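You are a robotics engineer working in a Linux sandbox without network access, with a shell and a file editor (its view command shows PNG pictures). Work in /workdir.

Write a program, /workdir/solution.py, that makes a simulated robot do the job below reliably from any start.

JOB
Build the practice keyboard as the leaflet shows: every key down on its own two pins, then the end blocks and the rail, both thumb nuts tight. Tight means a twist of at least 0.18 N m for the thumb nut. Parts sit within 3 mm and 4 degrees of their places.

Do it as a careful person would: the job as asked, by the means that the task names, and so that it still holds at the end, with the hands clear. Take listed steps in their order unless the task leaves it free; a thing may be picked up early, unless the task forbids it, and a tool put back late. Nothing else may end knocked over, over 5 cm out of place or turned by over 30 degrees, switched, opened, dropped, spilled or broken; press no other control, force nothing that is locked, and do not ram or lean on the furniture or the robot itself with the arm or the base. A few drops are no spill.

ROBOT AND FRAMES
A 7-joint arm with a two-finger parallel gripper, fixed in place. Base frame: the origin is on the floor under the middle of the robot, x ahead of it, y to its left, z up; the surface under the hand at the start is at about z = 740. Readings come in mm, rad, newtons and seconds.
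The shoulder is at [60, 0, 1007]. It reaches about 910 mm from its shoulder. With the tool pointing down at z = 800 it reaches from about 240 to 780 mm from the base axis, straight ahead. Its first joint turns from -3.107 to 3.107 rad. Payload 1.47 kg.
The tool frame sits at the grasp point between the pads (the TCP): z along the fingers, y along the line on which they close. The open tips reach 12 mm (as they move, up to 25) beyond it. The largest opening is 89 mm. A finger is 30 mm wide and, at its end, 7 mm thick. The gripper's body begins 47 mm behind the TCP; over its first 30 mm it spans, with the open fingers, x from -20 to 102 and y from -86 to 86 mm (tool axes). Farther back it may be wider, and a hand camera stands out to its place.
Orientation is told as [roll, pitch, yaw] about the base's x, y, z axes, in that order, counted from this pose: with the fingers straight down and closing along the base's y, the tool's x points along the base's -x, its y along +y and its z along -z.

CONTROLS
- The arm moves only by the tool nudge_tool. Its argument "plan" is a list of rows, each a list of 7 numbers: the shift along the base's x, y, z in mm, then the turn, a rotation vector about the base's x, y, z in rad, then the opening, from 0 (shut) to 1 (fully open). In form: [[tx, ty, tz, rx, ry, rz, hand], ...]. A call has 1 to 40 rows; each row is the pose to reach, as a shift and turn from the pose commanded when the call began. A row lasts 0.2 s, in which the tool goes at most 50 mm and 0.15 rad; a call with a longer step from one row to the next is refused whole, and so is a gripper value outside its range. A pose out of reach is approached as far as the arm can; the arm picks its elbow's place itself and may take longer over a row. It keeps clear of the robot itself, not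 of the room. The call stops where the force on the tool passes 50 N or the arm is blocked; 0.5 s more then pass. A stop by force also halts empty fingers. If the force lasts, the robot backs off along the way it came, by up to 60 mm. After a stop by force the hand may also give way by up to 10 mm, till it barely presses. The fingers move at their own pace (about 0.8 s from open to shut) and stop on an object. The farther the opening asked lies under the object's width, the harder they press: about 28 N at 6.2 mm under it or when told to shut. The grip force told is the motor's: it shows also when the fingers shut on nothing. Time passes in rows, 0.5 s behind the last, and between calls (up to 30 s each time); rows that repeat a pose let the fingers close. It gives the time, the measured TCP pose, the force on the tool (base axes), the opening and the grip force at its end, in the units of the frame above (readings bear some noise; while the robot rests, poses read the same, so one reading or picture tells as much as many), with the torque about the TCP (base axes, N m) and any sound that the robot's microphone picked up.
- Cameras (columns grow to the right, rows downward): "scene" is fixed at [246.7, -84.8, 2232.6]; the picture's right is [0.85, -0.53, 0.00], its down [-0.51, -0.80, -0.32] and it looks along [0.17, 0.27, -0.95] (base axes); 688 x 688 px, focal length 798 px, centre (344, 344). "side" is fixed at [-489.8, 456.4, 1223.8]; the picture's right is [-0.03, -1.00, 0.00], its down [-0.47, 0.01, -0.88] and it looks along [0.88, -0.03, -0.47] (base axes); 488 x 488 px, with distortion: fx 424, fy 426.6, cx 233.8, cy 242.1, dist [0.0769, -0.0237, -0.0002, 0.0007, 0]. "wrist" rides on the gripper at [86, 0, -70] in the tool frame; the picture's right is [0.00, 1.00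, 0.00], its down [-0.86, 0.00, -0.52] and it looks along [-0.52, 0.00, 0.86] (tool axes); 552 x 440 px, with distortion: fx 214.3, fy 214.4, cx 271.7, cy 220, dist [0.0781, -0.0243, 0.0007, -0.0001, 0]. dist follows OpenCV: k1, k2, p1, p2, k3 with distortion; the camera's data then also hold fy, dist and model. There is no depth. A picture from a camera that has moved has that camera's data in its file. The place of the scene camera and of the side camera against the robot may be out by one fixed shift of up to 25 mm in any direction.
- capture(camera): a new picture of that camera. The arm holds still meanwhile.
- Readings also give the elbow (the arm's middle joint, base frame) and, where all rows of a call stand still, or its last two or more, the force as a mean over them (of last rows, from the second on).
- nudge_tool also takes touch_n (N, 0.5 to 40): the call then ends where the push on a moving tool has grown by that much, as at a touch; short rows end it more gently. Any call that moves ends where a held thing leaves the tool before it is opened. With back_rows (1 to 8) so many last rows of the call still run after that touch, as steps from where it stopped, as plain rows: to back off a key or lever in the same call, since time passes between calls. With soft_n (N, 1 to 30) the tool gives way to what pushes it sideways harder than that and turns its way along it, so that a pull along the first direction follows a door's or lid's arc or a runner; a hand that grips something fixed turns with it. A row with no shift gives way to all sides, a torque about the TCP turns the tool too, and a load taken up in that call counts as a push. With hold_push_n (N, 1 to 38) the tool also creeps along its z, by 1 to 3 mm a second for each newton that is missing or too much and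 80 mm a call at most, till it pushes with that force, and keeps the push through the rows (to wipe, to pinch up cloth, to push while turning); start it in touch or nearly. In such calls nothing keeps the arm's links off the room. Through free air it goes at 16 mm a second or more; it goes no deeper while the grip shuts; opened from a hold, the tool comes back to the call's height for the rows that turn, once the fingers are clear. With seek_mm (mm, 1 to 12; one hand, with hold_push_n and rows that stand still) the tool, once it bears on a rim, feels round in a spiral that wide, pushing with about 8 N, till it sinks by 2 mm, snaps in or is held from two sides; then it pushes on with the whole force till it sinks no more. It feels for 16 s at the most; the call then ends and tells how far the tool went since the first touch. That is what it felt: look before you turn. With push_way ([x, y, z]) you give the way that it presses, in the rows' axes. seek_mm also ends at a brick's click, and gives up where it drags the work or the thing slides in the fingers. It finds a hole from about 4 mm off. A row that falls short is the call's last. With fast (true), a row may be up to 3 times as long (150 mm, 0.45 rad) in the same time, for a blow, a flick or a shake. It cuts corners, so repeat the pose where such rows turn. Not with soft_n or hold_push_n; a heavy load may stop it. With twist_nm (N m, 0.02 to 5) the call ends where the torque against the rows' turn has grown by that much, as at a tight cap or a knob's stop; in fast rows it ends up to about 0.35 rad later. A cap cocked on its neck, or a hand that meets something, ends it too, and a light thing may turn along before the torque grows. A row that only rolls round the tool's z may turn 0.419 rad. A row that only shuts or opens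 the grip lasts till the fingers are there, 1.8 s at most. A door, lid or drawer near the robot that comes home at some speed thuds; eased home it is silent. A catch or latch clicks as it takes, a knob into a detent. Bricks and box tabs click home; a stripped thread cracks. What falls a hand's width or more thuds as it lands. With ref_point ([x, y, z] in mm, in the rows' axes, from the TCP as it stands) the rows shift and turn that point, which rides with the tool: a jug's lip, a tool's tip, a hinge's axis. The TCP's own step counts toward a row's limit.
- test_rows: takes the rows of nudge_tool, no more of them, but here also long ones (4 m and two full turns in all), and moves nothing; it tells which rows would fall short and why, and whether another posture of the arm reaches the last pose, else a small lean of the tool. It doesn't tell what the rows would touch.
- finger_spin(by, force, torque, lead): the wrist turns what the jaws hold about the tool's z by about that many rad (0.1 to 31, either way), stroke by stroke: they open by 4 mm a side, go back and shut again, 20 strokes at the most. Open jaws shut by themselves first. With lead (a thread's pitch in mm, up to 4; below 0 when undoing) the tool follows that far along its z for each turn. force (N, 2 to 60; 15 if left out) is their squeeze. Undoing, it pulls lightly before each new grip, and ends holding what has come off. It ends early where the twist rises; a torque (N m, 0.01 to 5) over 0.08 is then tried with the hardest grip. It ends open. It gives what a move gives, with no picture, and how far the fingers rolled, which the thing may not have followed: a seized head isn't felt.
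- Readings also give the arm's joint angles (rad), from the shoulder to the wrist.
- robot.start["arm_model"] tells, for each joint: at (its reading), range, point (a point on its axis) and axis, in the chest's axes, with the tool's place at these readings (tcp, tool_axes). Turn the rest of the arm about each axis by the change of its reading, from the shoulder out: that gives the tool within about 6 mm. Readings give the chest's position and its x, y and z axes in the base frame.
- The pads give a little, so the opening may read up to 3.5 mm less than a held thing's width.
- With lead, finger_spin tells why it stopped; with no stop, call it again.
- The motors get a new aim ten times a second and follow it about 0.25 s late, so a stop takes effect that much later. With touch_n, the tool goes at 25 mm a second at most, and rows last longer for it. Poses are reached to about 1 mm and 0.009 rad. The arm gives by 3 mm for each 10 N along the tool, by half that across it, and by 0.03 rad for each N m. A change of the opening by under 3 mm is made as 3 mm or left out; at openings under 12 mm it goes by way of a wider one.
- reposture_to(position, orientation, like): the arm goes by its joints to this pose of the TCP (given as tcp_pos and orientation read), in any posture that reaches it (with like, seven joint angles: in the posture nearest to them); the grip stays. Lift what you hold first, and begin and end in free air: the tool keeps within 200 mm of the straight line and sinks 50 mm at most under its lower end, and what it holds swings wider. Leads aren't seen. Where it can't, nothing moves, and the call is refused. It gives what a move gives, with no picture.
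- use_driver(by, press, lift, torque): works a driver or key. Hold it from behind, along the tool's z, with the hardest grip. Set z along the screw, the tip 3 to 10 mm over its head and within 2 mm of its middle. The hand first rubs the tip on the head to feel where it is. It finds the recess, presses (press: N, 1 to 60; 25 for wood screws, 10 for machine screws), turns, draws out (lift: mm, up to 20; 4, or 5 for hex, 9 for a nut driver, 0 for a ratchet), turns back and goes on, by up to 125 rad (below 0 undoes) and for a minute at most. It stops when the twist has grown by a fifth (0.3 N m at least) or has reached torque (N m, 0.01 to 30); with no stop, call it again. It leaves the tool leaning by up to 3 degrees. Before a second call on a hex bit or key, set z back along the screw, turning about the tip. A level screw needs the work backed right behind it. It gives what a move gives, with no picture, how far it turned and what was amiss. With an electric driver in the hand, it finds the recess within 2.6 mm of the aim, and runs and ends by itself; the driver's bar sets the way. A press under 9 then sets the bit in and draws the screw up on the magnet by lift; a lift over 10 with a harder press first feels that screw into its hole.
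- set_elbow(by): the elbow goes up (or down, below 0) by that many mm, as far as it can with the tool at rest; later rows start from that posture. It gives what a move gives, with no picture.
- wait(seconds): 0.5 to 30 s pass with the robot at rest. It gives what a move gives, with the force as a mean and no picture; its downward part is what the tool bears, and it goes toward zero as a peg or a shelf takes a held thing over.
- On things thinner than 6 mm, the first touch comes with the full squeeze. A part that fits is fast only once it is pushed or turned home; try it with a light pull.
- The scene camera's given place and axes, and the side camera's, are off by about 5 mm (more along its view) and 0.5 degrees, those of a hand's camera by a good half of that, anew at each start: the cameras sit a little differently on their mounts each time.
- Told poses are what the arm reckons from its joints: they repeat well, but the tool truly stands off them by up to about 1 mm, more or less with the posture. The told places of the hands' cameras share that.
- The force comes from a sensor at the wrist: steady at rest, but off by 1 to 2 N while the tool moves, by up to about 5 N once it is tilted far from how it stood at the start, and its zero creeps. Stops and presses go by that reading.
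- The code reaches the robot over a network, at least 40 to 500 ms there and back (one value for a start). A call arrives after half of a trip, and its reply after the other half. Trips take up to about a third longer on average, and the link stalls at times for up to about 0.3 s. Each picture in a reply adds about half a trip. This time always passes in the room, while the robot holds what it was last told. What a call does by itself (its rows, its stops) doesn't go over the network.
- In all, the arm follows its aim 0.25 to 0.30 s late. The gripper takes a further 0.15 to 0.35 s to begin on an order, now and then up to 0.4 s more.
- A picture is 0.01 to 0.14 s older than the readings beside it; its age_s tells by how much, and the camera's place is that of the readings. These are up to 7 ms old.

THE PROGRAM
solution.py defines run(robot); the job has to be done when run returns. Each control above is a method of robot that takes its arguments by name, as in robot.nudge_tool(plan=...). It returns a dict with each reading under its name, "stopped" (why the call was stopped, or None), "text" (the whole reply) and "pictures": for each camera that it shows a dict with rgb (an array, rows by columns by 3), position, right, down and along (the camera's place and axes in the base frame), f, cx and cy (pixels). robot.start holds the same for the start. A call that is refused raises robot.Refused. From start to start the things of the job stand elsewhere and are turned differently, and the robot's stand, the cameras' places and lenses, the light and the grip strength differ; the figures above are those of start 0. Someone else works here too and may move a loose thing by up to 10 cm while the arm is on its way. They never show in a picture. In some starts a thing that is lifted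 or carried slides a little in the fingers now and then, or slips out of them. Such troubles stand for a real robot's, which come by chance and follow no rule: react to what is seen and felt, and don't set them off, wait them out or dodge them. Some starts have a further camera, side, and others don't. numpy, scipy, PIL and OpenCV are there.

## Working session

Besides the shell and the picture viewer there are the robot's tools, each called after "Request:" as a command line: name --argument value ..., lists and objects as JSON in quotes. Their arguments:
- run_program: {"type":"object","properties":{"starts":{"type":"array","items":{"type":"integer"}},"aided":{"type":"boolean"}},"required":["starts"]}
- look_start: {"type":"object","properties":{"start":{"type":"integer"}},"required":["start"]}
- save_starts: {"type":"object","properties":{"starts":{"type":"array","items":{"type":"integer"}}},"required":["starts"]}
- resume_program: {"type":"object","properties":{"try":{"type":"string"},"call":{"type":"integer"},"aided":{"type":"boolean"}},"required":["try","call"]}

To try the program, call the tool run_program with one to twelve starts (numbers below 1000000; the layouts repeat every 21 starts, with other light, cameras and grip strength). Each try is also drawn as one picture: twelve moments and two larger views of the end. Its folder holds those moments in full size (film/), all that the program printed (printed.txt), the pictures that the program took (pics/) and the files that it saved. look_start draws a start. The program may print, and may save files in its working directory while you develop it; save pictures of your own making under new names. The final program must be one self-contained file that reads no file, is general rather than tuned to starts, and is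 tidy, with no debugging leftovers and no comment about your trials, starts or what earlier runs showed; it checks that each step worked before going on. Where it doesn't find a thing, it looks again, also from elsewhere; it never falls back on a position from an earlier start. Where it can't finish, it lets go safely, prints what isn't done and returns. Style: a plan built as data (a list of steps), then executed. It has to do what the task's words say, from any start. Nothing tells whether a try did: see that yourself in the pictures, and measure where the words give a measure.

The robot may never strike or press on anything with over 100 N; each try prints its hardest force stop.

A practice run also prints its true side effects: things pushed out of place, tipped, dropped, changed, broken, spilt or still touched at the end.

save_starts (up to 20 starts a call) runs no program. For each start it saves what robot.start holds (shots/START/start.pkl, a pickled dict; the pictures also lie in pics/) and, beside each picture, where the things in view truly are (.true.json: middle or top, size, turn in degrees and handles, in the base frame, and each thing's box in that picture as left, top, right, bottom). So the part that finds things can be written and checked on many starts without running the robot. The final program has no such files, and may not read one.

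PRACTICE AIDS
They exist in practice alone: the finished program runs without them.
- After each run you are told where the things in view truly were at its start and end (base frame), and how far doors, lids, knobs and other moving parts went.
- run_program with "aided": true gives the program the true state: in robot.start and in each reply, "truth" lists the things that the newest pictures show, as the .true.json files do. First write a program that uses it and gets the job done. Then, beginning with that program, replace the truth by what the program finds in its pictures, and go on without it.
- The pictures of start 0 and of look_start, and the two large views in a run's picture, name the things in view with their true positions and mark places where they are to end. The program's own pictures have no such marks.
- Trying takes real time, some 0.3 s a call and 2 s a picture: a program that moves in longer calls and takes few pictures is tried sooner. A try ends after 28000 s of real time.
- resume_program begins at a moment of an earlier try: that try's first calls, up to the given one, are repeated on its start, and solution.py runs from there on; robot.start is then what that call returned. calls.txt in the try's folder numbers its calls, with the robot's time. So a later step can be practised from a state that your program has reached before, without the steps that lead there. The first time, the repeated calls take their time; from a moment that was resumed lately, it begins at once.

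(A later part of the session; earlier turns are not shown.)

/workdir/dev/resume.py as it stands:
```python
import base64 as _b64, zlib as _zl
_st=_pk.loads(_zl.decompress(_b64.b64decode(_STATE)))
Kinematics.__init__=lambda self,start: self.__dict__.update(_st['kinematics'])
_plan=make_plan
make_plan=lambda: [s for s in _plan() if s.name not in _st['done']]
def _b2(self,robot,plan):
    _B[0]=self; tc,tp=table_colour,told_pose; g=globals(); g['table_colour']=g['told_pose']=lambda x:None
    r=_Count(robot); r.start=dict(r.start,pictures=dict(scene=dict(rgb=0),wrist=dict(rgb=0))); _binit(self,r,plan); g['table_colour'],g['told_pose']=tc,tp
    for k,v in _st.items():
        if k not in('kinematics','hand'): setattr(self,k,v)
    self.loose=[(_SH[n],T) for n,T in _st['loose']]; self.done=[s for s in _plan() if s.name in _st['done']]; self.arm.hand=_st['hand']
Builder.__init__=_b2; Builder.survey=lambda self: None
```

```bash
cd /workdir; wc -l src/*.py; cat dev/build.py
```

```text
   342 src/1_geo.py
   514 src/2_vision.py
   240 src/3_arm.py
  1068 src/4_build.py
  2164 total
import sys,glob,pickle,base64,zlib
s=''.join(open(f).read() for f in sorted(glob.glob('/workdir/src/*.py')))
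for a in sys.argv[1:]:
    if ':' in a:   # resume:RUN:CALL
        _,r,c=a.split(':'); r,_,st=r.partition('_'); d=glob.glob(f'/workdir/runs/{int(r):03d}_start{st or "*"}')[0]
        s+=f"\n_STATE={base64.b64encode(zlib.compress(open(f'{d}/state{c}.pkl','rb').read()))!r}\n_C[0]={c}\n"+open('/workdir/dev/resume.py').read()
    else: s+=open(f'/workdir/dev/{a}.py').read()
open('/workdir/solution.py','w').write(s)
compile(s,'s','exec')
```

```bash
cd /workdir; python3 dev/build.py; cat src/1_geo.py
```

```text
"""Builds the practice keyboard: white keys, black keys, end blocks, rail, thumb nuts.

The scene camera tells roughly where the parts lie. The wrist camera, calibrated on the
key bed, measures each part before the grip, in the grip, over its pins and in its seat.
Lengths are in mm, angles in rad, poses are 4 x 4 matrices.
"""
from dataclasses import dataclass, field
from functools import cache, cached_property
from itertools import chain, islice, product

import cv2
import numpy as np
from numpy.linalg import inv, norm
from scipy.optimize import least_squares
from scipy.spatial import Delaunay
from scipy.spatial.transform import Rotation


class Trouble(Exception):
    """A step did not work out."""


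# ---------------------------------------------------------------------------- poses

def pose(shift=(0, 0, 0), turn=(0, 0, 0)):
    """The pose with this place and this rotation vector."""
    T = np.eye(4)
    T[:3, :3] = cv2.Rodrigues(np.array(turn, float))[0]
    T[:3, 3] = shift
    return T


def flat(x, y, z, yaw=0.0):
    return pose((x, y, z), (0, 0, yaw))


def nudged(v):
    """A small pose from three shifts in mm and three turns in hundredths of a rad."""
    return pose(v[:3], np.asarray(v[3:6]) / 100)


def raised(T, dz):
    return pose((0, 0, dz)) @ T


def apply(T, points):
    return np.asarray(points, float) @ T[:3, :3].T + T[:3, 3]


def turn_of(R):
    return Rotation.from_matrix(R[:3, :3]).as_rotvec()


def yaw_of(T):
    return np.arctan2(T[1, 0] - T[0, 1], T[0, 0] + T[1, 1])


def tilt_of(T):
    return np.arccos(np.clip(T[2, 2], -1, 1))


def levelled(T, z):
    return flat(*T[:2, 3], z, yaw_of(T))


def wrap(angle):
    return (angle + np.pi) % (2 * np.pi) - np.pi


def apart(A, B):
    return norm(A[:2, 3] - B[:2, 3])


def between(A, B, share):
    T = pose(turn=share * turn_of(B @ inv(A))) @ A
    T[:3, 3] = A[:3, 3] + share * (B[:3, 3] - A[:3, 3])
    return T


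def lattice(*axes):
    return np.array(list(product(*axes)), float)


def on_level(spots, z):
    return np.c_[spots, np.full(len(spots), z)]


def grown(boxes, margin):
    return [np.add(box, (-margin, margin) * 3) for box in boxes]


def inside(points, boxes):
    bounds = np.reshape(boxes, (-1, 1, 3, 2))
    return ((points > bounds[..., 0]) & (points < bounds[..., 1])).all(2).any(0)


def box_points(box, step):
    """Points throughout a box (x0, x1, y0, y1, z0, z1), its corners included."""
    return lattice(*(np.linspace(a, b, int((b - a) / step) + 2) for a, b in np.reshape(box, (3, 2))))


# ---------------------------------------------------------------------------- the kit
# A part's frame lies on its underside, with y along it towards the keyboard's rear.

UPRIGHT = np.eye(4)
ASKEW = 6.5                     # a part that is raised farther from a resting pose lies on top of something


@dataclass(eq=False)
class Shape:
    name: str
    stuff: str                  # its colour where no face tells another
    boxes: list                 # its solid, as boxes (x0, x1, y0, y1, z0, z1)
    faces: list                 # (colour, corners counter-clockwise from above, sides that show poorly...)
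    probes: list = None         # (colour, points): what tells it from other things
    anchor: tuple = None        # (colour, y): a spot on its axis that a search starts from
    least_match: float = 0.0    # below this match of its probes it is something else
    height: float = 0.0         # of its main top face
    width: float = 0.0          # between the jaws
    grip_y: float = 0.0         # where along it the jaws take it
    grip_z: float = 0.0         # how high over its underside the finger tips end
    holes: tuple = ()           # where along it the pins go in; the first goes in first
    bore: float = 2.05          # the radius of these holes
    dot: tuple = None           # (x, hue in degrees) of a white key's dot
    foot: int = -1              # the end that it can stand on: -1 for the front, 1 for the rear
    other_faces: dict = None    # of a part of one colour: what faces up in its other lying poses
    rim: np.ndarray = field(init=False)
    rim_along: np.ndarray = field(init=False)
    rim_colour: np.ndarray = field(init=False)

    def __post_init__(self):
        rim, along, colours = [], [], []
        for colour, corners, *faint in self.faces:
            corners = np.array(corners, float)
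            for side, (a, b) in enumerate(zip(corners, np.roll(corners, -1, 0))):
                length = norm(b - a)
                count = 0 if side in faint else int(np.clip(length / 3, 10, 36)) if length > 5 else 1
                margin = min(1.5 / length, 0.5)
                for share in np.linspace(margin, 1 - margin, count):
                    rim.append(a + share * (b - a))
                    along.append((b - a) / length)
                    colours.append(colour)
        self.rim, self.rim_along, self.rim_colour = np.array(rim), np.array(along), np.array(colours)

    @property
    def half_length(self):
        return max(box[3] for box in self.boxes)

    def body(self, step=20):
        return np.vstack([box_points(box, step) for box in self.boxes])

    @cached_property
    def skin(self):
        """Points spread evenly over its outside, in no order, with their normals and colours."""
        points, normals = [], []
        for (index, box), axis, side in product(enumerate(self.boxes), range(3), (0, 1)):
            normal = np.eye(3)[axis] * (2 * side - 1)
            face = lattice(*([(a, b)[side]] if i == axis else np.arange(a + (b - a) % 1.5 / 2, b, 1.5)
                             for i, (a, b) in enumerate(np.reshape(box, (3, 2)))))
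            covered = inside(face + 0.2 * normal, self.boxes) | inside(face - 0.2 * normal, self.boxes[:index])
            points.append(face[~covered])
            normals.append(np.tile(normal, (len(points[-1]), 1)))
        order = np.random.default_rng(0).permutation(sum(map(len, points)))
        points, normals = np.vstack(points)[order], np.vstack(normals)[order]
        colours = np.full(len(points), self.stuff, object)
        for colour, corners, *_ in self.faces:
            corners = np.array(corners)
            within = Delaunay(corners[:, :2]).find_simplex(points[:, :2], tol=0.001) >= 0
            colours[within & (points[:, 2] > corners[:, 2].min() - 1)] = colour
        for y in self.holes:
            colours[(np.hypot(points[:, 0], points[:, 1] - y) < self.bore) & (points[:, 2] == 0)] = "hole"
        return points, normals, colours

    def distance(self, A, B):
        """How far its points are apart, at the most, between two poses."""
        return norm(apply(A, self.body()) - apply(B, self.body()), axis=1).max()

    def propped(self, T, down):
        """Whether at T it lies on top of something, if down is the like pose on the bare table."""
        offsets = apply(T, self.body()) - apply(down, self.body())
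        return norm(offsets[offsets[:, 2] > 0], axis=1).max(initial=0) > ASKEW

    def resting(self, turn):
        """Its pose, turned by this rotation vector, as it comes to rest on a table at the origin."""
        middle = pose((0, 0, -self.height / 2))
        T = max((pose(turn=(pitch, 0, 0)) @ pose(turn=turn) @ middle for pitch in np.linspace(-0.08, 0.08, 65)),
                key=lambda T: apply(T, self.body())[:, 2].min())
        return raised(T, -apply(T, self.body())[:, 2].min())

    @cached_property
    def lying(self):
        """Its resting poses: upright, on one side, upside down, on the other side."""
        return [UPRIGHT] + [self.resting((0, k * np.pi / 2, 0)) for k in (1, 2, 3)]

    @cached_property
    def standing(self):
        return self.resting((-self.foot * np.pi / 2, 0, 0))

    def nearest_rest(self, T, level):
        """The resting pose that T is most like, T told in the way that goes with it, and T set down on the table."""
        rests = [UPRIGHT, self.standing, *self.lying[1:]]
        _, rest, T = min(((tilt_of(way @ inv(rest)) + 0.04 * rank, rest, way) for rank, rest in enumerate(rests)
                          for way in self.ways(T)), key=lambda option: option[0])
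        down, middle = levelled(T @ inv(rest), level) @ rest, (0, 0, self.height / 2)
        down[:2, 3] += (apply(T, middle) - apply(down, middle))[:2]
        return rest, T, down

    def ways(self, T):
        """The poses in which it looks and fits just as it does at T."""
        if self is THUMB_NUT:
            return [T @ flat(0, 0, 0, turn) for turn in np.arange(0, 2 * np.pi, np.pi / 12)]
        if self is RAIL:
            return [T @ flat(0, 0, 0, turn) @ face for turn in (0, np.pi) for face in self.lying[::2]]
        return [T]


def oblong(x0, x1, y0, y1, z):
    return [(x0, y0, z), (x1, y0, z), (x1, y1, z), (x0, y1, z)]


def disc(x, y, z, radius, count=12):
    angles = np.arange(count) * 2 * np.pi / count
    radius = radius / np.cos(np.pi / count)
    return [(x + radius * np.cos(a), y + radius * np.sin(a), z) for a in angles]


def drum(radius, z0, z1, count):
    """Boxes that make up an upright cylinder."""
    angles = (np.arange(count) + 0.5) * np.pi / 2 / count
    return [(-x, x, -y, y, z0, z1) for x, y in zip(radius * np.cos(angles), radius * np.sin(angles))]


def key_probes(half, beside, rear, front, colour, top):
    """Probes for a key's red felt, bare end and playing face; beside is sure to be off the key."""
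    across = (3.2 - half, half - 3.2)
    return [("red", lattice(across, (rear - 45, rear - 36, rear - 28), [20])),
            ("wood", lattice(across, (rear - 19, rear - 5), [20])),
            (colour, lattice((-2.5, 2.5), np.linspace(front, rear - 56, 8), [top])),
            ("not red", lattice((-beside, beside), (rear - 42, rear - 30), [20]))]


def white_key(name, half, head, hue, grip_z):
    """half: half the tail's width; head: the middle of the head, from the tail's axis."""
    left, right, top = head - 11.25, head + 11.25, 20.0
    outline = [(left, -95), (right, -95), (right, -44.7), (half, -44.7), (half, 46.3),
               (-half, 46.3), (-half, -44.7), (left, -44.7)]
    outline = [(x, y, top) for i, (x, y) in enumerate(outline)
               if norm(np.subtract((x, y), outline[i - 1])) > 0.1]
    return Shape(
        name, "wood", [(-half, half, -44.7, 95, 0, top), (left, right, -95, -44.7, 0, top)],
        [("ivory", outline), ("red", oblong(-half, half, 46.3, 71.4, top)),
         ("wood", oblong(-half, half, 71.4, 95, top)), ("hole", disc(0, 83.1, top, 2.05)),
         ("dot", disc(head, -73.3, top, 8.5, 20))],
        key_probes(half, half + 4, 95, -58, "ivory", top)
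        + [("ivory", lattice((left + 3, right - 3), (-91, -58, -49), [top]))],
        ("red", 59), 0.75, top, 2 * half, 0.0, grip_z, (83.1, -70), dot=(head, hue))


def bar_probes(half, length, top):
    along = np.linspace(8 - length, length - 8, 12)
    return [("mahogany", lattice((4 - half, 0, half - 4), along, [top])),
            ("mahogany", lattice((4 - half, half - 4), (6 - length, length - 5), [top])),
            ("not mahogany", lattice((-half - 5, half + 5), along, [top])),
            ("green", lattice((-half - 14, half + 14), along, [top])),
            ("green", lattice((-6, 6), (-length - 14, length + 14), [top]))]


WHITE_KEYS = {key.name: key for key in (
    white_key("C", 6.4, 4.85, -5, 9), white_key("D", 6.3, 0.0, -47, 9), white_key("E", 6.4, -4.85, -83, 9),
    white_key("F", 6.05, 5.2, -135, 13), white_key("G", 6.05, 1.7, 111, 9), white_key("A", 6.05, -1.7, 60, 9),
    white_key("B", 6.05, -5.2, 30, 9), white_key("high C", 11.25, 0.0, -5, 13))}
WHITE_KEY = Shape("white key", "wood", WHITE_KEYS["D"].boxes, [], key_probes(6.3, 16, 95, -58, "ivory", 20),
                  ("red", 59), 0.75, 20)
BLACK_KEY = Shape(
    "black key", "wood", [(-6.05, 6.05, -68.5, 68.5, 0, 20), (-5, 5, -64, 18.4, 20, 31.2)],
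    [("red", oblong(-6.05, 6.05, 20, 44.8, 20), 0), ("wood", oblong(-6.05, 6.05, 44.8, 68.5, 20)),
     ("hole", disc(0, 56.4, 20, 2.05)), ("black", oblong(-5, 5, -64, 19, 20), 0, 1, 3),
     ("black", oblong(-4.65, 4.65, -64, 18.4, 31.2), 1, 3)],
    key_probes(6.05, 10, 68.5, -58, "black", 28), ("red", 32), 0.75, 20, 12.1, -10.0, 16, (56.4, -50))
BLOCK_PROFILE = [(-95, 0), (95, 0), (95, 31), (-80, 31), (-95, 22.5)]
END_BLOCK = Shape(
    "end block", "mahogany",
    [(-14.8, 14.8, -80, 95, 0, 31), (-14.8, 14.8, -86, -80, 0, 27.6), (-14.8, 14.8, -95, -86, 0, 22.5)],
    [("mahogany", [(-14.8, -95, 22.5), (14.8, -95, 22.5), (14.8, -80, 31), (14.8, 95, 31),
                   (-14.8, 95, 31), (-14.8, -80, 31)]), ("hole", disc(0, 58.1, 31, 3.6, 18))],
    bar_probes(14.8, 95, 28), ("mahogany", 0), 0.86, 31, 29.6, -10.0, 22, (58.1, -55), 3.4, foot=1,
    other_faces={1: [("mahogany", [(-14.8, y, z) for y, z in BLOCK_PROFILE[::-1]])],
                 2: [("mahogany", oblong(-14.8, 14.8, -95, 95, 0)[::-1]),
                     ("hole", disc(0, 58.1, 0, 3.6)[::-1]), ("hole", disc(0, -55, 0, 3.4)[::-1])],
                 3: [("mahogany", [(14.8, y, z) for y, z in BLOCK_PROFILE])]})
RAIL = Shape(
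    "rail", "mahogany", [(-11, 11, -125, 125, 0, 12)],
    [("mahogany", oblong(-11, 11, -125, 125, 12)),
     ("hole", disc(0, 110.3, 12, 3.9, 18)), ("hole", disc(0, -110.3, 12, 3.9))],
    bar_probes(11, 125, 12), ("mahogany", 0), 0.86, 12, 22, 20.0, 4, (110.3, -110.3), 3.9)
THUMB_NUT = Shape(
    "thumb nut", "brass", drum(12.5, 4.4, 14.4, 5) + drum(6.6, 0, 4.4, 3),
    [("brass", disc(0, 0, 14.4, 12.2, 36)), ("hole", disc(0, 0, 14.4, 3.1))],
    [("brass", np.array(disc(0, 0, 14.4, 8))), ("not brass", np.array(disc(0, 0, 14.4, 16))),
     ("green", np.array(disc(0, 0, 14.4, 22)))], ("brass", 0), 0.86, 14.4, 24.4, 0.0, 4, (0,), 3.1,
    other_faces={2: [("brass", disc(0, 0, 4.4, 12.2, 36)[::-1]), ("hole", disc(0, 0, 0, 3.1)[::-1])]})

KINDS = [*WHITE_KEYS.values(), BLACK_KEY, END_BLOCK, RAIL, THUMB_NUT]

BED_HALF = (129.8, 102.75)
BOARD_TOP, BOARD_BEVEL, FELT_TOP, STUD_TOP = 14.6, 0.5, 22.0, 72.0
REAR_PIN_Y, REAR_PIN_TOP, FRONT_PIN_TOP, DOWEL_TOP = 83.2, 48.0, 35.5, 32.0
STUD_X, STUD_Y = 110.3, 57.9
WHITE_X = (-87.1, -58.75, -30.4, -16.95, 10.07, 36.93, 63.9, 82.25)
BLACK_X = (-72.85, -44.65, -3.36, 23.5, 50.36)
PINS = np.vstack([lattice(WHITE_X + BLACK_X, [REAR_PIN_Y], [REAR_PIN_TOP]),
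                  lattice([x + key.dot[0] for x, key in zip(WHITE_X, WHITE_KEYS.values())], [-70], [FRONT_PIN_TOP]),
                  lattice(BLACK_X, [-23], [FRONT_PIN_TOP]),
                  lattice((-STUD_X, STUD_X), [STUD_Y], [STUD_TOP]), lattice((-STUD_X, STUD_X), [-55], [DOWEL_TOP])])
KEY_BED = Shape(
    "key bed", "wood",
    [(-129.8, 129.8, -102.75, 102.75, 0, BOARD_TOP),
     (-93.9, 93.9, -82.7, -10.3, BOARD_TOP, FELT_TOP), (-93.9, 93.9, 70.6, 94.9, BOARD_TOP, FELT_TOP)],
    [("wood", oblong(-129.8, 129.8, -102.75, 102.75, BOARD_TOP)),
     ("green", oblong(-93.9, 93.9, -82.7, -10.3, FELT_TOP)), ("green", oblong(-93.9, 93.9, 70.6, 94.9, FELT_TOP))],
    [("wood", lattice(np.linspace(-120, 120, 7), (2, 30, 58), [18])),
     ("wood", lattice((-122, -102, 102, 122), np.linspace(-94, 94, 5), [18])),
     ("green", lattice(np.linspace(-85, 85, 5), (-76, -46, -17, 82), [18])),
     ("green", np.vstack([lattice((-140, 140), np.linspace(-90, 90, 5), [18]),
                          lattice(np.linspace(-110, 110, 5), (-113, 113), [18])]))],
    ("wood", 30), 0.82, 18)


def assembled(parts):
    """The shape of the key bed with these parts, as (shape, seat), on it."""
    boxes, faces = list(KEY_BED.boxes), list(KEY_BED.faces)
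    for shape, seat in parts:
        for box in shape.boxes:
            corners = apply(seat, box_points(box, np.inf))
            boxes.append(np.c_[corners.min(0), corners.max(0)].ravel())
        faces += [(colour, apply(seat, corners), *faint) for colour, corners, *faint in shape.faces if colour != "hole"]
    return Shape("keyboard", "wood", boxes, faces)


# The leaflet stands on the table and leans back; its frame lies in the middle of its lower edge.
LEAFLET_HALF, LEAFLET_RUN, LEAFLET_RISE = 212.0, 152.0, 260.0
```

```bash
cd /workdir; sed -n 1,330p src/4_build.py
```

```text
# ---------------------------------------------------------------------------- the work

NOMINAL_TABLE = 740.0
HEADROOM = 63.0                 # of the travelling TCP over the studs: what it holds clears them
HOLD = pose(turn=(0, 0, -np.pi / 2)) @ DOWN                 # the tool on a part, camera to the rear
PLAY = 12.0                     # how much wider than a part the jaws open
CROWDED = 0.1                   # the share of the table under the fingers that may look taken up
FOUND = 0.3                     # the least support for a part that lies anyhow
INLAND = 150.0                  # so far from the table's edge a part is put down, if there is room
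MOST_DOUBTS = 3                 # so often a part that stands proud is pressed before it is taken off again
LOOKOUTS = ((0.75, 380), (-0.75, 380), (0, 330), (0.75, 600), (-0.75, 600), (0.35, 480), (-0.35, 480))
OUTLOOKS = ((0, 430), (0.45, 430), (-0.45, 430))            # as the lookouts: bearings from the table's middle, radii
FAR_LOOKS = ((0, 0.55), (0, 0.8), (0, 1.0), (0, 1.2), (2.7, 0), (-2.7, 0), (1.6, 0), (-1.6, 0))     # twists, leans
THREAD_TOP, NUT_PITCH = 64.0, 1.0
NUT_TORQUES = (0.28,) * 4 + (0.25,) * 3 + (0.22,) * 4       # asked for in turn, as weak fingers slip


def grip_on(shape):
    """The tool's pose in the frame of a part that it holds for fitting."""
    return pose((0, shape.grip_y, shape.grip_z + tip_depth(shape.width))) @ HOLD


def backed_off(tool, distance):
    """The pose above this one from which the open jaws come down without moving across their line."""
    return pose(distance * (np.array([0, 0, 1]) - tool[2, 1] * tool[:3, 1])) @ tool


def end_grip(shape, rest, slack=0.0):
    """The tool's pose in the frame of a part that lies like this, leaning towards its foot; and the width.

    A quarter turn about the line on which the jaws close stands the part on that foot.
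    """
    if shape is THUMB_NUT:
        lean, y, beyond = np.radians(62), 0, 1
    else:
        lean, y, beyond = np.pi / 4, -shape.foot * shape.half_length / 2, 0
    body = apply(rest, shape.body(2))
    section = body[np.abs(body[:, 1] - y) < 10]
    left, right = section[:, 0].min(), section[:, 0].max()
    bottom = section[(section[:, 0] < left + 1) | (section[:, 0] > right - 1), 2].min()
    tool = flat(0, 0, 0, np.pi * (shape.foot < 0)) @ pose(turn=(lean + slack, 0, 0)) @ HOLD
    corner = (left + right) / 2, y + shape.foot * beyond, max(bottom + 1, 3)
    tool[:3, 3] = corner - apply(tool, (-15, 0, tip_depth(right - left)))
    return inv(rest) @ tool, right - left


@dataclass(eq=False)
class Grip:
    shape: Shape
    part: np.ndarray            # where the part is before it is taken
    tool: np.ndarray            # where the tool is as the jaws shut
    opening: float              # of the jaws as they come down
    width: float                # of the jaws once they have shut
    sitting: np.ndarray         # the part's pose in the tool frame once it is held
    rest: np.ndarray            # the resting pose that it can be put down in
    traced: bool = False        # whether the camera follows the part's edges in the hand


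@dataclass(eq=False)
class Step:
    name: str
    shape: Shape
    seat: np.ndarray            # the part's pose on the key bed
    pin_top: float              # the highest thing that it goes on to
    engaged: float              # with its underside lower than this it is on all its pins
    under_fingers: float        # the highest thing that the finger tips come down over
    doubts: int = 0             # how often it was not found down in its seat


class Builder:
    def __init__(self, robot, plan):
        self.robot, self.plan, self.arm = robot, plan, Arm(robot)
        self.kinematics = self.arm.kinematics
        pictures = robot.start["pictures"]
        self.green = {name: table_colour(pictures[name]["rgb"]) for name in ("scene", "wrist")}
        self.scene_camera = told_pose(pictures["scene"])
        self.mount = CAMERA_MOUNT
        self.level = NOMINAL_TABLE
        self.bed = self.leaflet = None
        self.table = np.zeros((0, 2))                       # a grid of the spots that were seen to be on the table
        self.free = np.zeros((CELLS, CELLS), bool)          # where the table was last seen bare
        self.ever_free = np.zeros((CELLS, CELLS), bool)     # where it was seen bare at some time
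        self.relief = np.zeros((CELLS, CELLS))              # how high the things on the table stand
        self.loose = []                                     # (shape, pose) of parts seen upright on the table
        self.astray = None                                  # (shape, last known pose) of a part that may lie anyhow
        self.done = []                                      # steps whose parts are on the bed
        self.held = None                                    # the Grip of what is in the hand
        self.failed_grips = []                              # the tool's poses in the last grips, if these failed

    @property
    def skyline(self):
        """The height of the tallest thing on the table but the leaflet."""
        tops = [self.level + STUD_TOP]
        if self.astray:
            tops.append(apply(self.astray[1], self.astray[0].body())[:, 2].max())
        return max(tops)

    def table_map(self):
        """A map that is 1 on the table and 0 off it."""
        table = np.zeros((CELLS, CELLS), np.uint8)
        table[cells(self.table)] = 1
        return table

    def under_bed(self, margin):
        x, y = np.add(BED_HALF, margin)
        return cells(apply(self.bed, box_points((-x, x, -y, y, 0, 0), 2))[:, :2])

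    def clutter(self):
        """Which spots of the table are under or next to broad things that are not of the kit."""
        covered = self.table_map() * ~self.ever_free
        covered[self.under_bed(25)] = 0
        return cv2.dilate(cv2.erode(covered, np.ones((13, 13))), np.ones((23, 23)))[cells(self.table)] > 0

    def surfaces(self, with_loose):
        """Points on the table and on what is known to stand on it, and their colours."""
        sheet = lattice(np.arange(-LEAFLET_HALF, LEAFLET_HALF, 3), np.arange(0, 1, 0.01))[:, [0, 1, 1]]
        pins = (PINS[:, None] + lattice((-2, 0, 2), (-2, 0, 2), (0, -4, -8))).reshape(-1, 3)
        things = [(on_level(self.table, self.level), np.where(self.clutter(), "any", "green")),
                  (apply(self.bed, pins), "any")]
        for shape, T in [(KEY_BED, self.bed)] + [(step.shape, self.bed @ step.seat) for step in self.done]:
            things.append((apply(T, shape.skin[0]), shape.skin[2]))
        if with_loose:
            things += [(apply(T, shape.skin[0]), "any") for shape, T in self.loose]
            if self.leaflet is not None:
                things.append((apply(self.leaflet, sheet * (1, LEAFLET_RUN, LEAFLET_RISE)), "any"))
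        return (np.vstack([points for points, _ in things]),
                np.concatenate([np.broadcast_to(np.array(colours, object), len(points)) for points, colours in things]))

    def map_relief(self, with_loose):
        points, _ = self.surfaces(with_loose)
        self.relief[:] = 0
        np.maximum.at(self.relief, cells(points[:, :2]), points[:, 2])

    # ------------------------------------------------------------------ looking

    def scene_view(self):
        picture = self.robot.capture(camera="scene")["pictures"]["scene"]
        view = View(picture, self.scene_camera, self.green["scene"])
        view.solids += self.arm.solids()
        self.note_table(view)
        return view

    def wrist_view(self):
        picture = self.robot.capture(camera="wrist")["pictures"]["wrist"]
        tool = told_pose(picture) @ inv(CAMERA_MOUNT)       # its axes are told more finely than the tool's
        tool[:3, 3] = self.arm.tool[:3, 3]
        self.arm.tool = tool
        view = View(picture, tool @ self.mount, self.green["wrist"], tool)
        view.solids.append((tool, hand_boxes(self.arm.opening)))
        return view

    def aimed_at(self, point, twist, lean, distance):
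        """The tool pose from which the wrist camera looks at the point, or None if it can't be had."""
        bearing = self.kinematics.polar(pose(point))[0]
        tool = self.kinematics.from_polar(bearing, 0, 0, twist, 0, lean)
        tool[:3, 3] += point - apply(tool @ self.mount, (0, 0, distance))
        return tool if tool[2, 3] > self.skyline + 38 and self.can_take(tool) else None

    def note_table(self, view):
        """Widens the map of the table by what the view shows of it."""
        seen = np.vstack([self.table, table_spots(view, self.level)])
        if len(seen) < 500:
            raise Trouble("the table is not to be seen")
        self.table = SPOTS[Delaunay(cv2.convexHull(np.float32(seen))[:, 0]).find_simplex(SPOTS) >= 0]

    def lookouts(self, places=LOOKOUTS, height=310, lean=0.45):
        """Goes to one high place over the table after another, to see it from elsewhere."""
        middle = self.kinematics.polar(pose(np.r_[self.table.mean(0), 0]))[0]
        for swing, radius in places:
            tool = self.kinematics.from_polar(middle + swing, radius, self.level + height, lean_y=lean)
            if self.can_take(tool):
                self.travel(tool)
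                yield

    def scene_views(self):
        """The scene camera's view as the arm stands, and then with the arm in other places."""
        yield self.scene_view()
        for _ in self.lookouts():
            yield self.scene_view()

    def wrist_views(self, *lookouts):
        """The wrist camera's views from high over the table, for what is hidden from the scene camera."""
        for _ in self.lookouts(*lookouts):
            view = self.wrist_view()
            self.note_table(view)
            yield view

    def survey(self):
        """Finds the leaflet and the key bed, calibrates both cameras on the bed, and takes stock."""
        self.spot_leaflet()
        beds = []
        for scene in self.scene_views():
            beds += search(scene, KEY_BED, self.level, self.table)[:1]
            if beds and beds[-1][0] > 0.95:
                break
        if not beds:
            raise Trouble("the key bed is not to be seen")
        self.bed = max(beds, key=lambda hit: hit[0])[1]
        if self.twisted():
            self.straighten(self.arm.aim)
        self.calibrate_wrist()
        self.calibrate_scene()
        self.table = self.table[:0]
        self.spot_leaflet()
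        self.take_stock()

    def spot_leaflet(self):
        """Notes where the leaflet stands; while some of it is hidden, it looks from elsewhere too."""
        best = 0.75
        for view in chain(islice(self.scene_views(), 3), self.wrist_views(OUTLOOKS, 400, 0.9)):
            score, leaflet = find_leaflet(view, self.level, self.table[(self.table % 24 == 8).all(1)])
            if score > best:
                best, self.leaflet = score, leaflet
            if best > 0.88:
                return

    def take_stock(self):
        """Notes the parts and the bare table; while parts are missing, with the arm in other places too."""
        for scene in islice(self.scene_views(), 5):
            self.remember(scene, self.table)
            self.note_free(scene)
            if len(self.loose) >= len(self.plan):
                return

    def calibrate_scene(self):
        """Corrects the scene camera's told pose, which is off mainly by a shift, by the key bed."""
        told, best = told_pose(self.robot.start["pictures"]["scene"]), 0.6
        places = (*self.bed[:2, 3], yaw_of(self.bed)) + lattice(*[np.arange(-60, 61, 3)] * 2, [0])
        for scene in self.scene_views():
            scene.camera, scene.solids = told, []
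            nearest = places[match(scene, KEY_BED.probes, places, self.level).argmax()]
            _, (x, y, _) = polish(scene, KEY_BED.probes, nearest, self.level, [(4, 0), (4, 0), (3, 0)])
            shifted = pose((self.bed[0, 3] - x, self.bed[1, 3] - y, 0)) @ told

            def arrange(x):
                scene.camera = self.bed @ nudged(x) @ inv(self.bed) @ shifted
                return self.bed

            _, _, share = adjust([scene], KEY_BED, arrange, (5, 5, 20, 0.8, 0.8, 1), REACHES)
            if share > best:
                best, self.scene_camera = share, scene.camera
            if best > 0.85:
                return

    def spot_bed(self, view, within):
        """The key bed's pose by a search of a wrist view, or None."""
        spots = self.bed[:2, 3] + lattice(*[np.arange(-within, within + 1, 5)] * 2)
        for level in self.level + np.array([0, 15, -15, 30, -30, 50, -50]):
            for _, T in search(view, KEY_BED, level, spots)[:1]:
                T, share = refine(view, KEY_BED, T, (8, 8, 12, 0.7, 0.7, 4), (10, 6, 4, 2.5, 1.5))
                if share > 0.5:
                    return T
        return None

    def calibrate_wrist(self):
        """Finds how the wrist camera sits on the hand, and the bed's pose, from several sides."""
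        views, seen = [], []
        for twist, lean in ((-2.3, 0), (-1.3, 0.45), (-0.4, -0.1), (0.4, 0.4), (1.3, 0), (2.3, 0.45)):
            aims = (self.aimed_at(apply(self.bed, (0, 0, BOARD_TOP)), twist, lean, distance)
                    for distance in range(210, 400, 20))
            tool = next((aim for aim in aims if aim is not None), None)
            if tool is None:
                continue
            self.travel(tool)
            view = self.wrist_view()
            bed = self.spot_bed(view, 150)
            if bed is not None:
                self.bed = levelled(bed, bed[2, 3])
                views.append(view)
                seen.append(inv(view.camera) @ bed)
        if len(views) < 4:
            raise Trouble("the wrist camera does not see the key bed well enough")
        rough = self.bed

        def arrange(x):
            for view in views:
                view.camera = view.tool @ CAMERA_MOUNT @ nudged(x[:6])
            return rough @ nudged(np.r_[x[6:9], 0, 0, x[9]])

        def mismatch(x):
            bed, corners = arrange(x), KEY_BED.body(300)
            return np.r_[np.concatenate([(apply(view.camera @ T, corners) - apply(bed, corners)).ravel()
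                                         for view, T in zip(views, seen)]), x[:6] / 3]

        guess = least_squares(mismatch, np.zeros(10), loss="soft_l1").x
        self.bed, x, share = adjust(views, KEY_BED, lambda x: arrange(guess + x),
                                    (3, 3, 3, 0.5, 0.5, 0.5, 3, 3, 3, 1), (4, 2.5, 1.5, 1.5))
        if share < 0.5:
            raise Trouble("the wrist camera's views of the key bed do not agree")
        self.mount = CAMERA_MOUNT @ nudged((guess + x)[:6])
        self.level = self.bed[2, 3]
        # The pictures tell least about how far back along the fingers the camera sits; a touch tells that.
        error = self.touch(self.bed @ pose((0, 30, BOARD_TOP + BOARD_BEVEL)))
        if abs(error) > 6:
            raise Trouble("the key bed is not felt where it is seen")
        self.mount = pose((0, 0, -error)) @ self.mount
        self.bed, self.level = raised(self.bed, error), self.level + error

    def on_bed(self, T, margin=0):
        return (np.abs(apply(inv(self.bed), T[:3, 3])[:2]) < np.add(BED_HALF, margin)).all()

    def remember(self, view, spots, kinds=KINDS):
        """Notes the loose parts of these kinds that the view shows, in place of older sightings of them."""
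        found = [(shape, T) for shape, T in find_parts(view, kinds, self.level, spots) if not self.on_bed(T)]
        self.loose = found + [(shape, T) for shape, T in self.loose if all(apart(T, new) > 20 for _, new in found)]

    def sightings(self, shape):
        """Where a part of this shape was seen; when these give out, it looks again and from elsewhere."""
        def noted():
            while any(kind is shape for kind, _ in self.loose):
                index = min((i for i, (kind, _) in enumerate(self.loose) if kind is shape),
                            key=lambda i: apart(self.loose[i][1], self.bed))
                yield self.loose.pop(index)[1]

        yield from noted()
        for scene in self.scene_views():
            self.remember(scene, self.table)
            yield from noted()
        for view in self.wrist_views():
            self.remember(view, self.table, [shape])
            yield from noted()

    def measure_loose(self, view, shape, near):
        """The exact pose of the part that lies nearest to a sighting, or None."""
        spots = near[:2, 3] + lattice(*[np.arange(-180, 181, 3)] * 2)
        found = [T for _, T in find_parts(view, [shape], self.level, spots) if not self.on_bed(T)]
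        for T in sorted(found, key=lambda T: apart(T, near)):
            ways = [T, T @ flat(0, 0, 0, np.pi)] if shape is END_BLOCK else [T]
            fits = [refine(view, shape, way, ON_TABLE) for way in ways]
```

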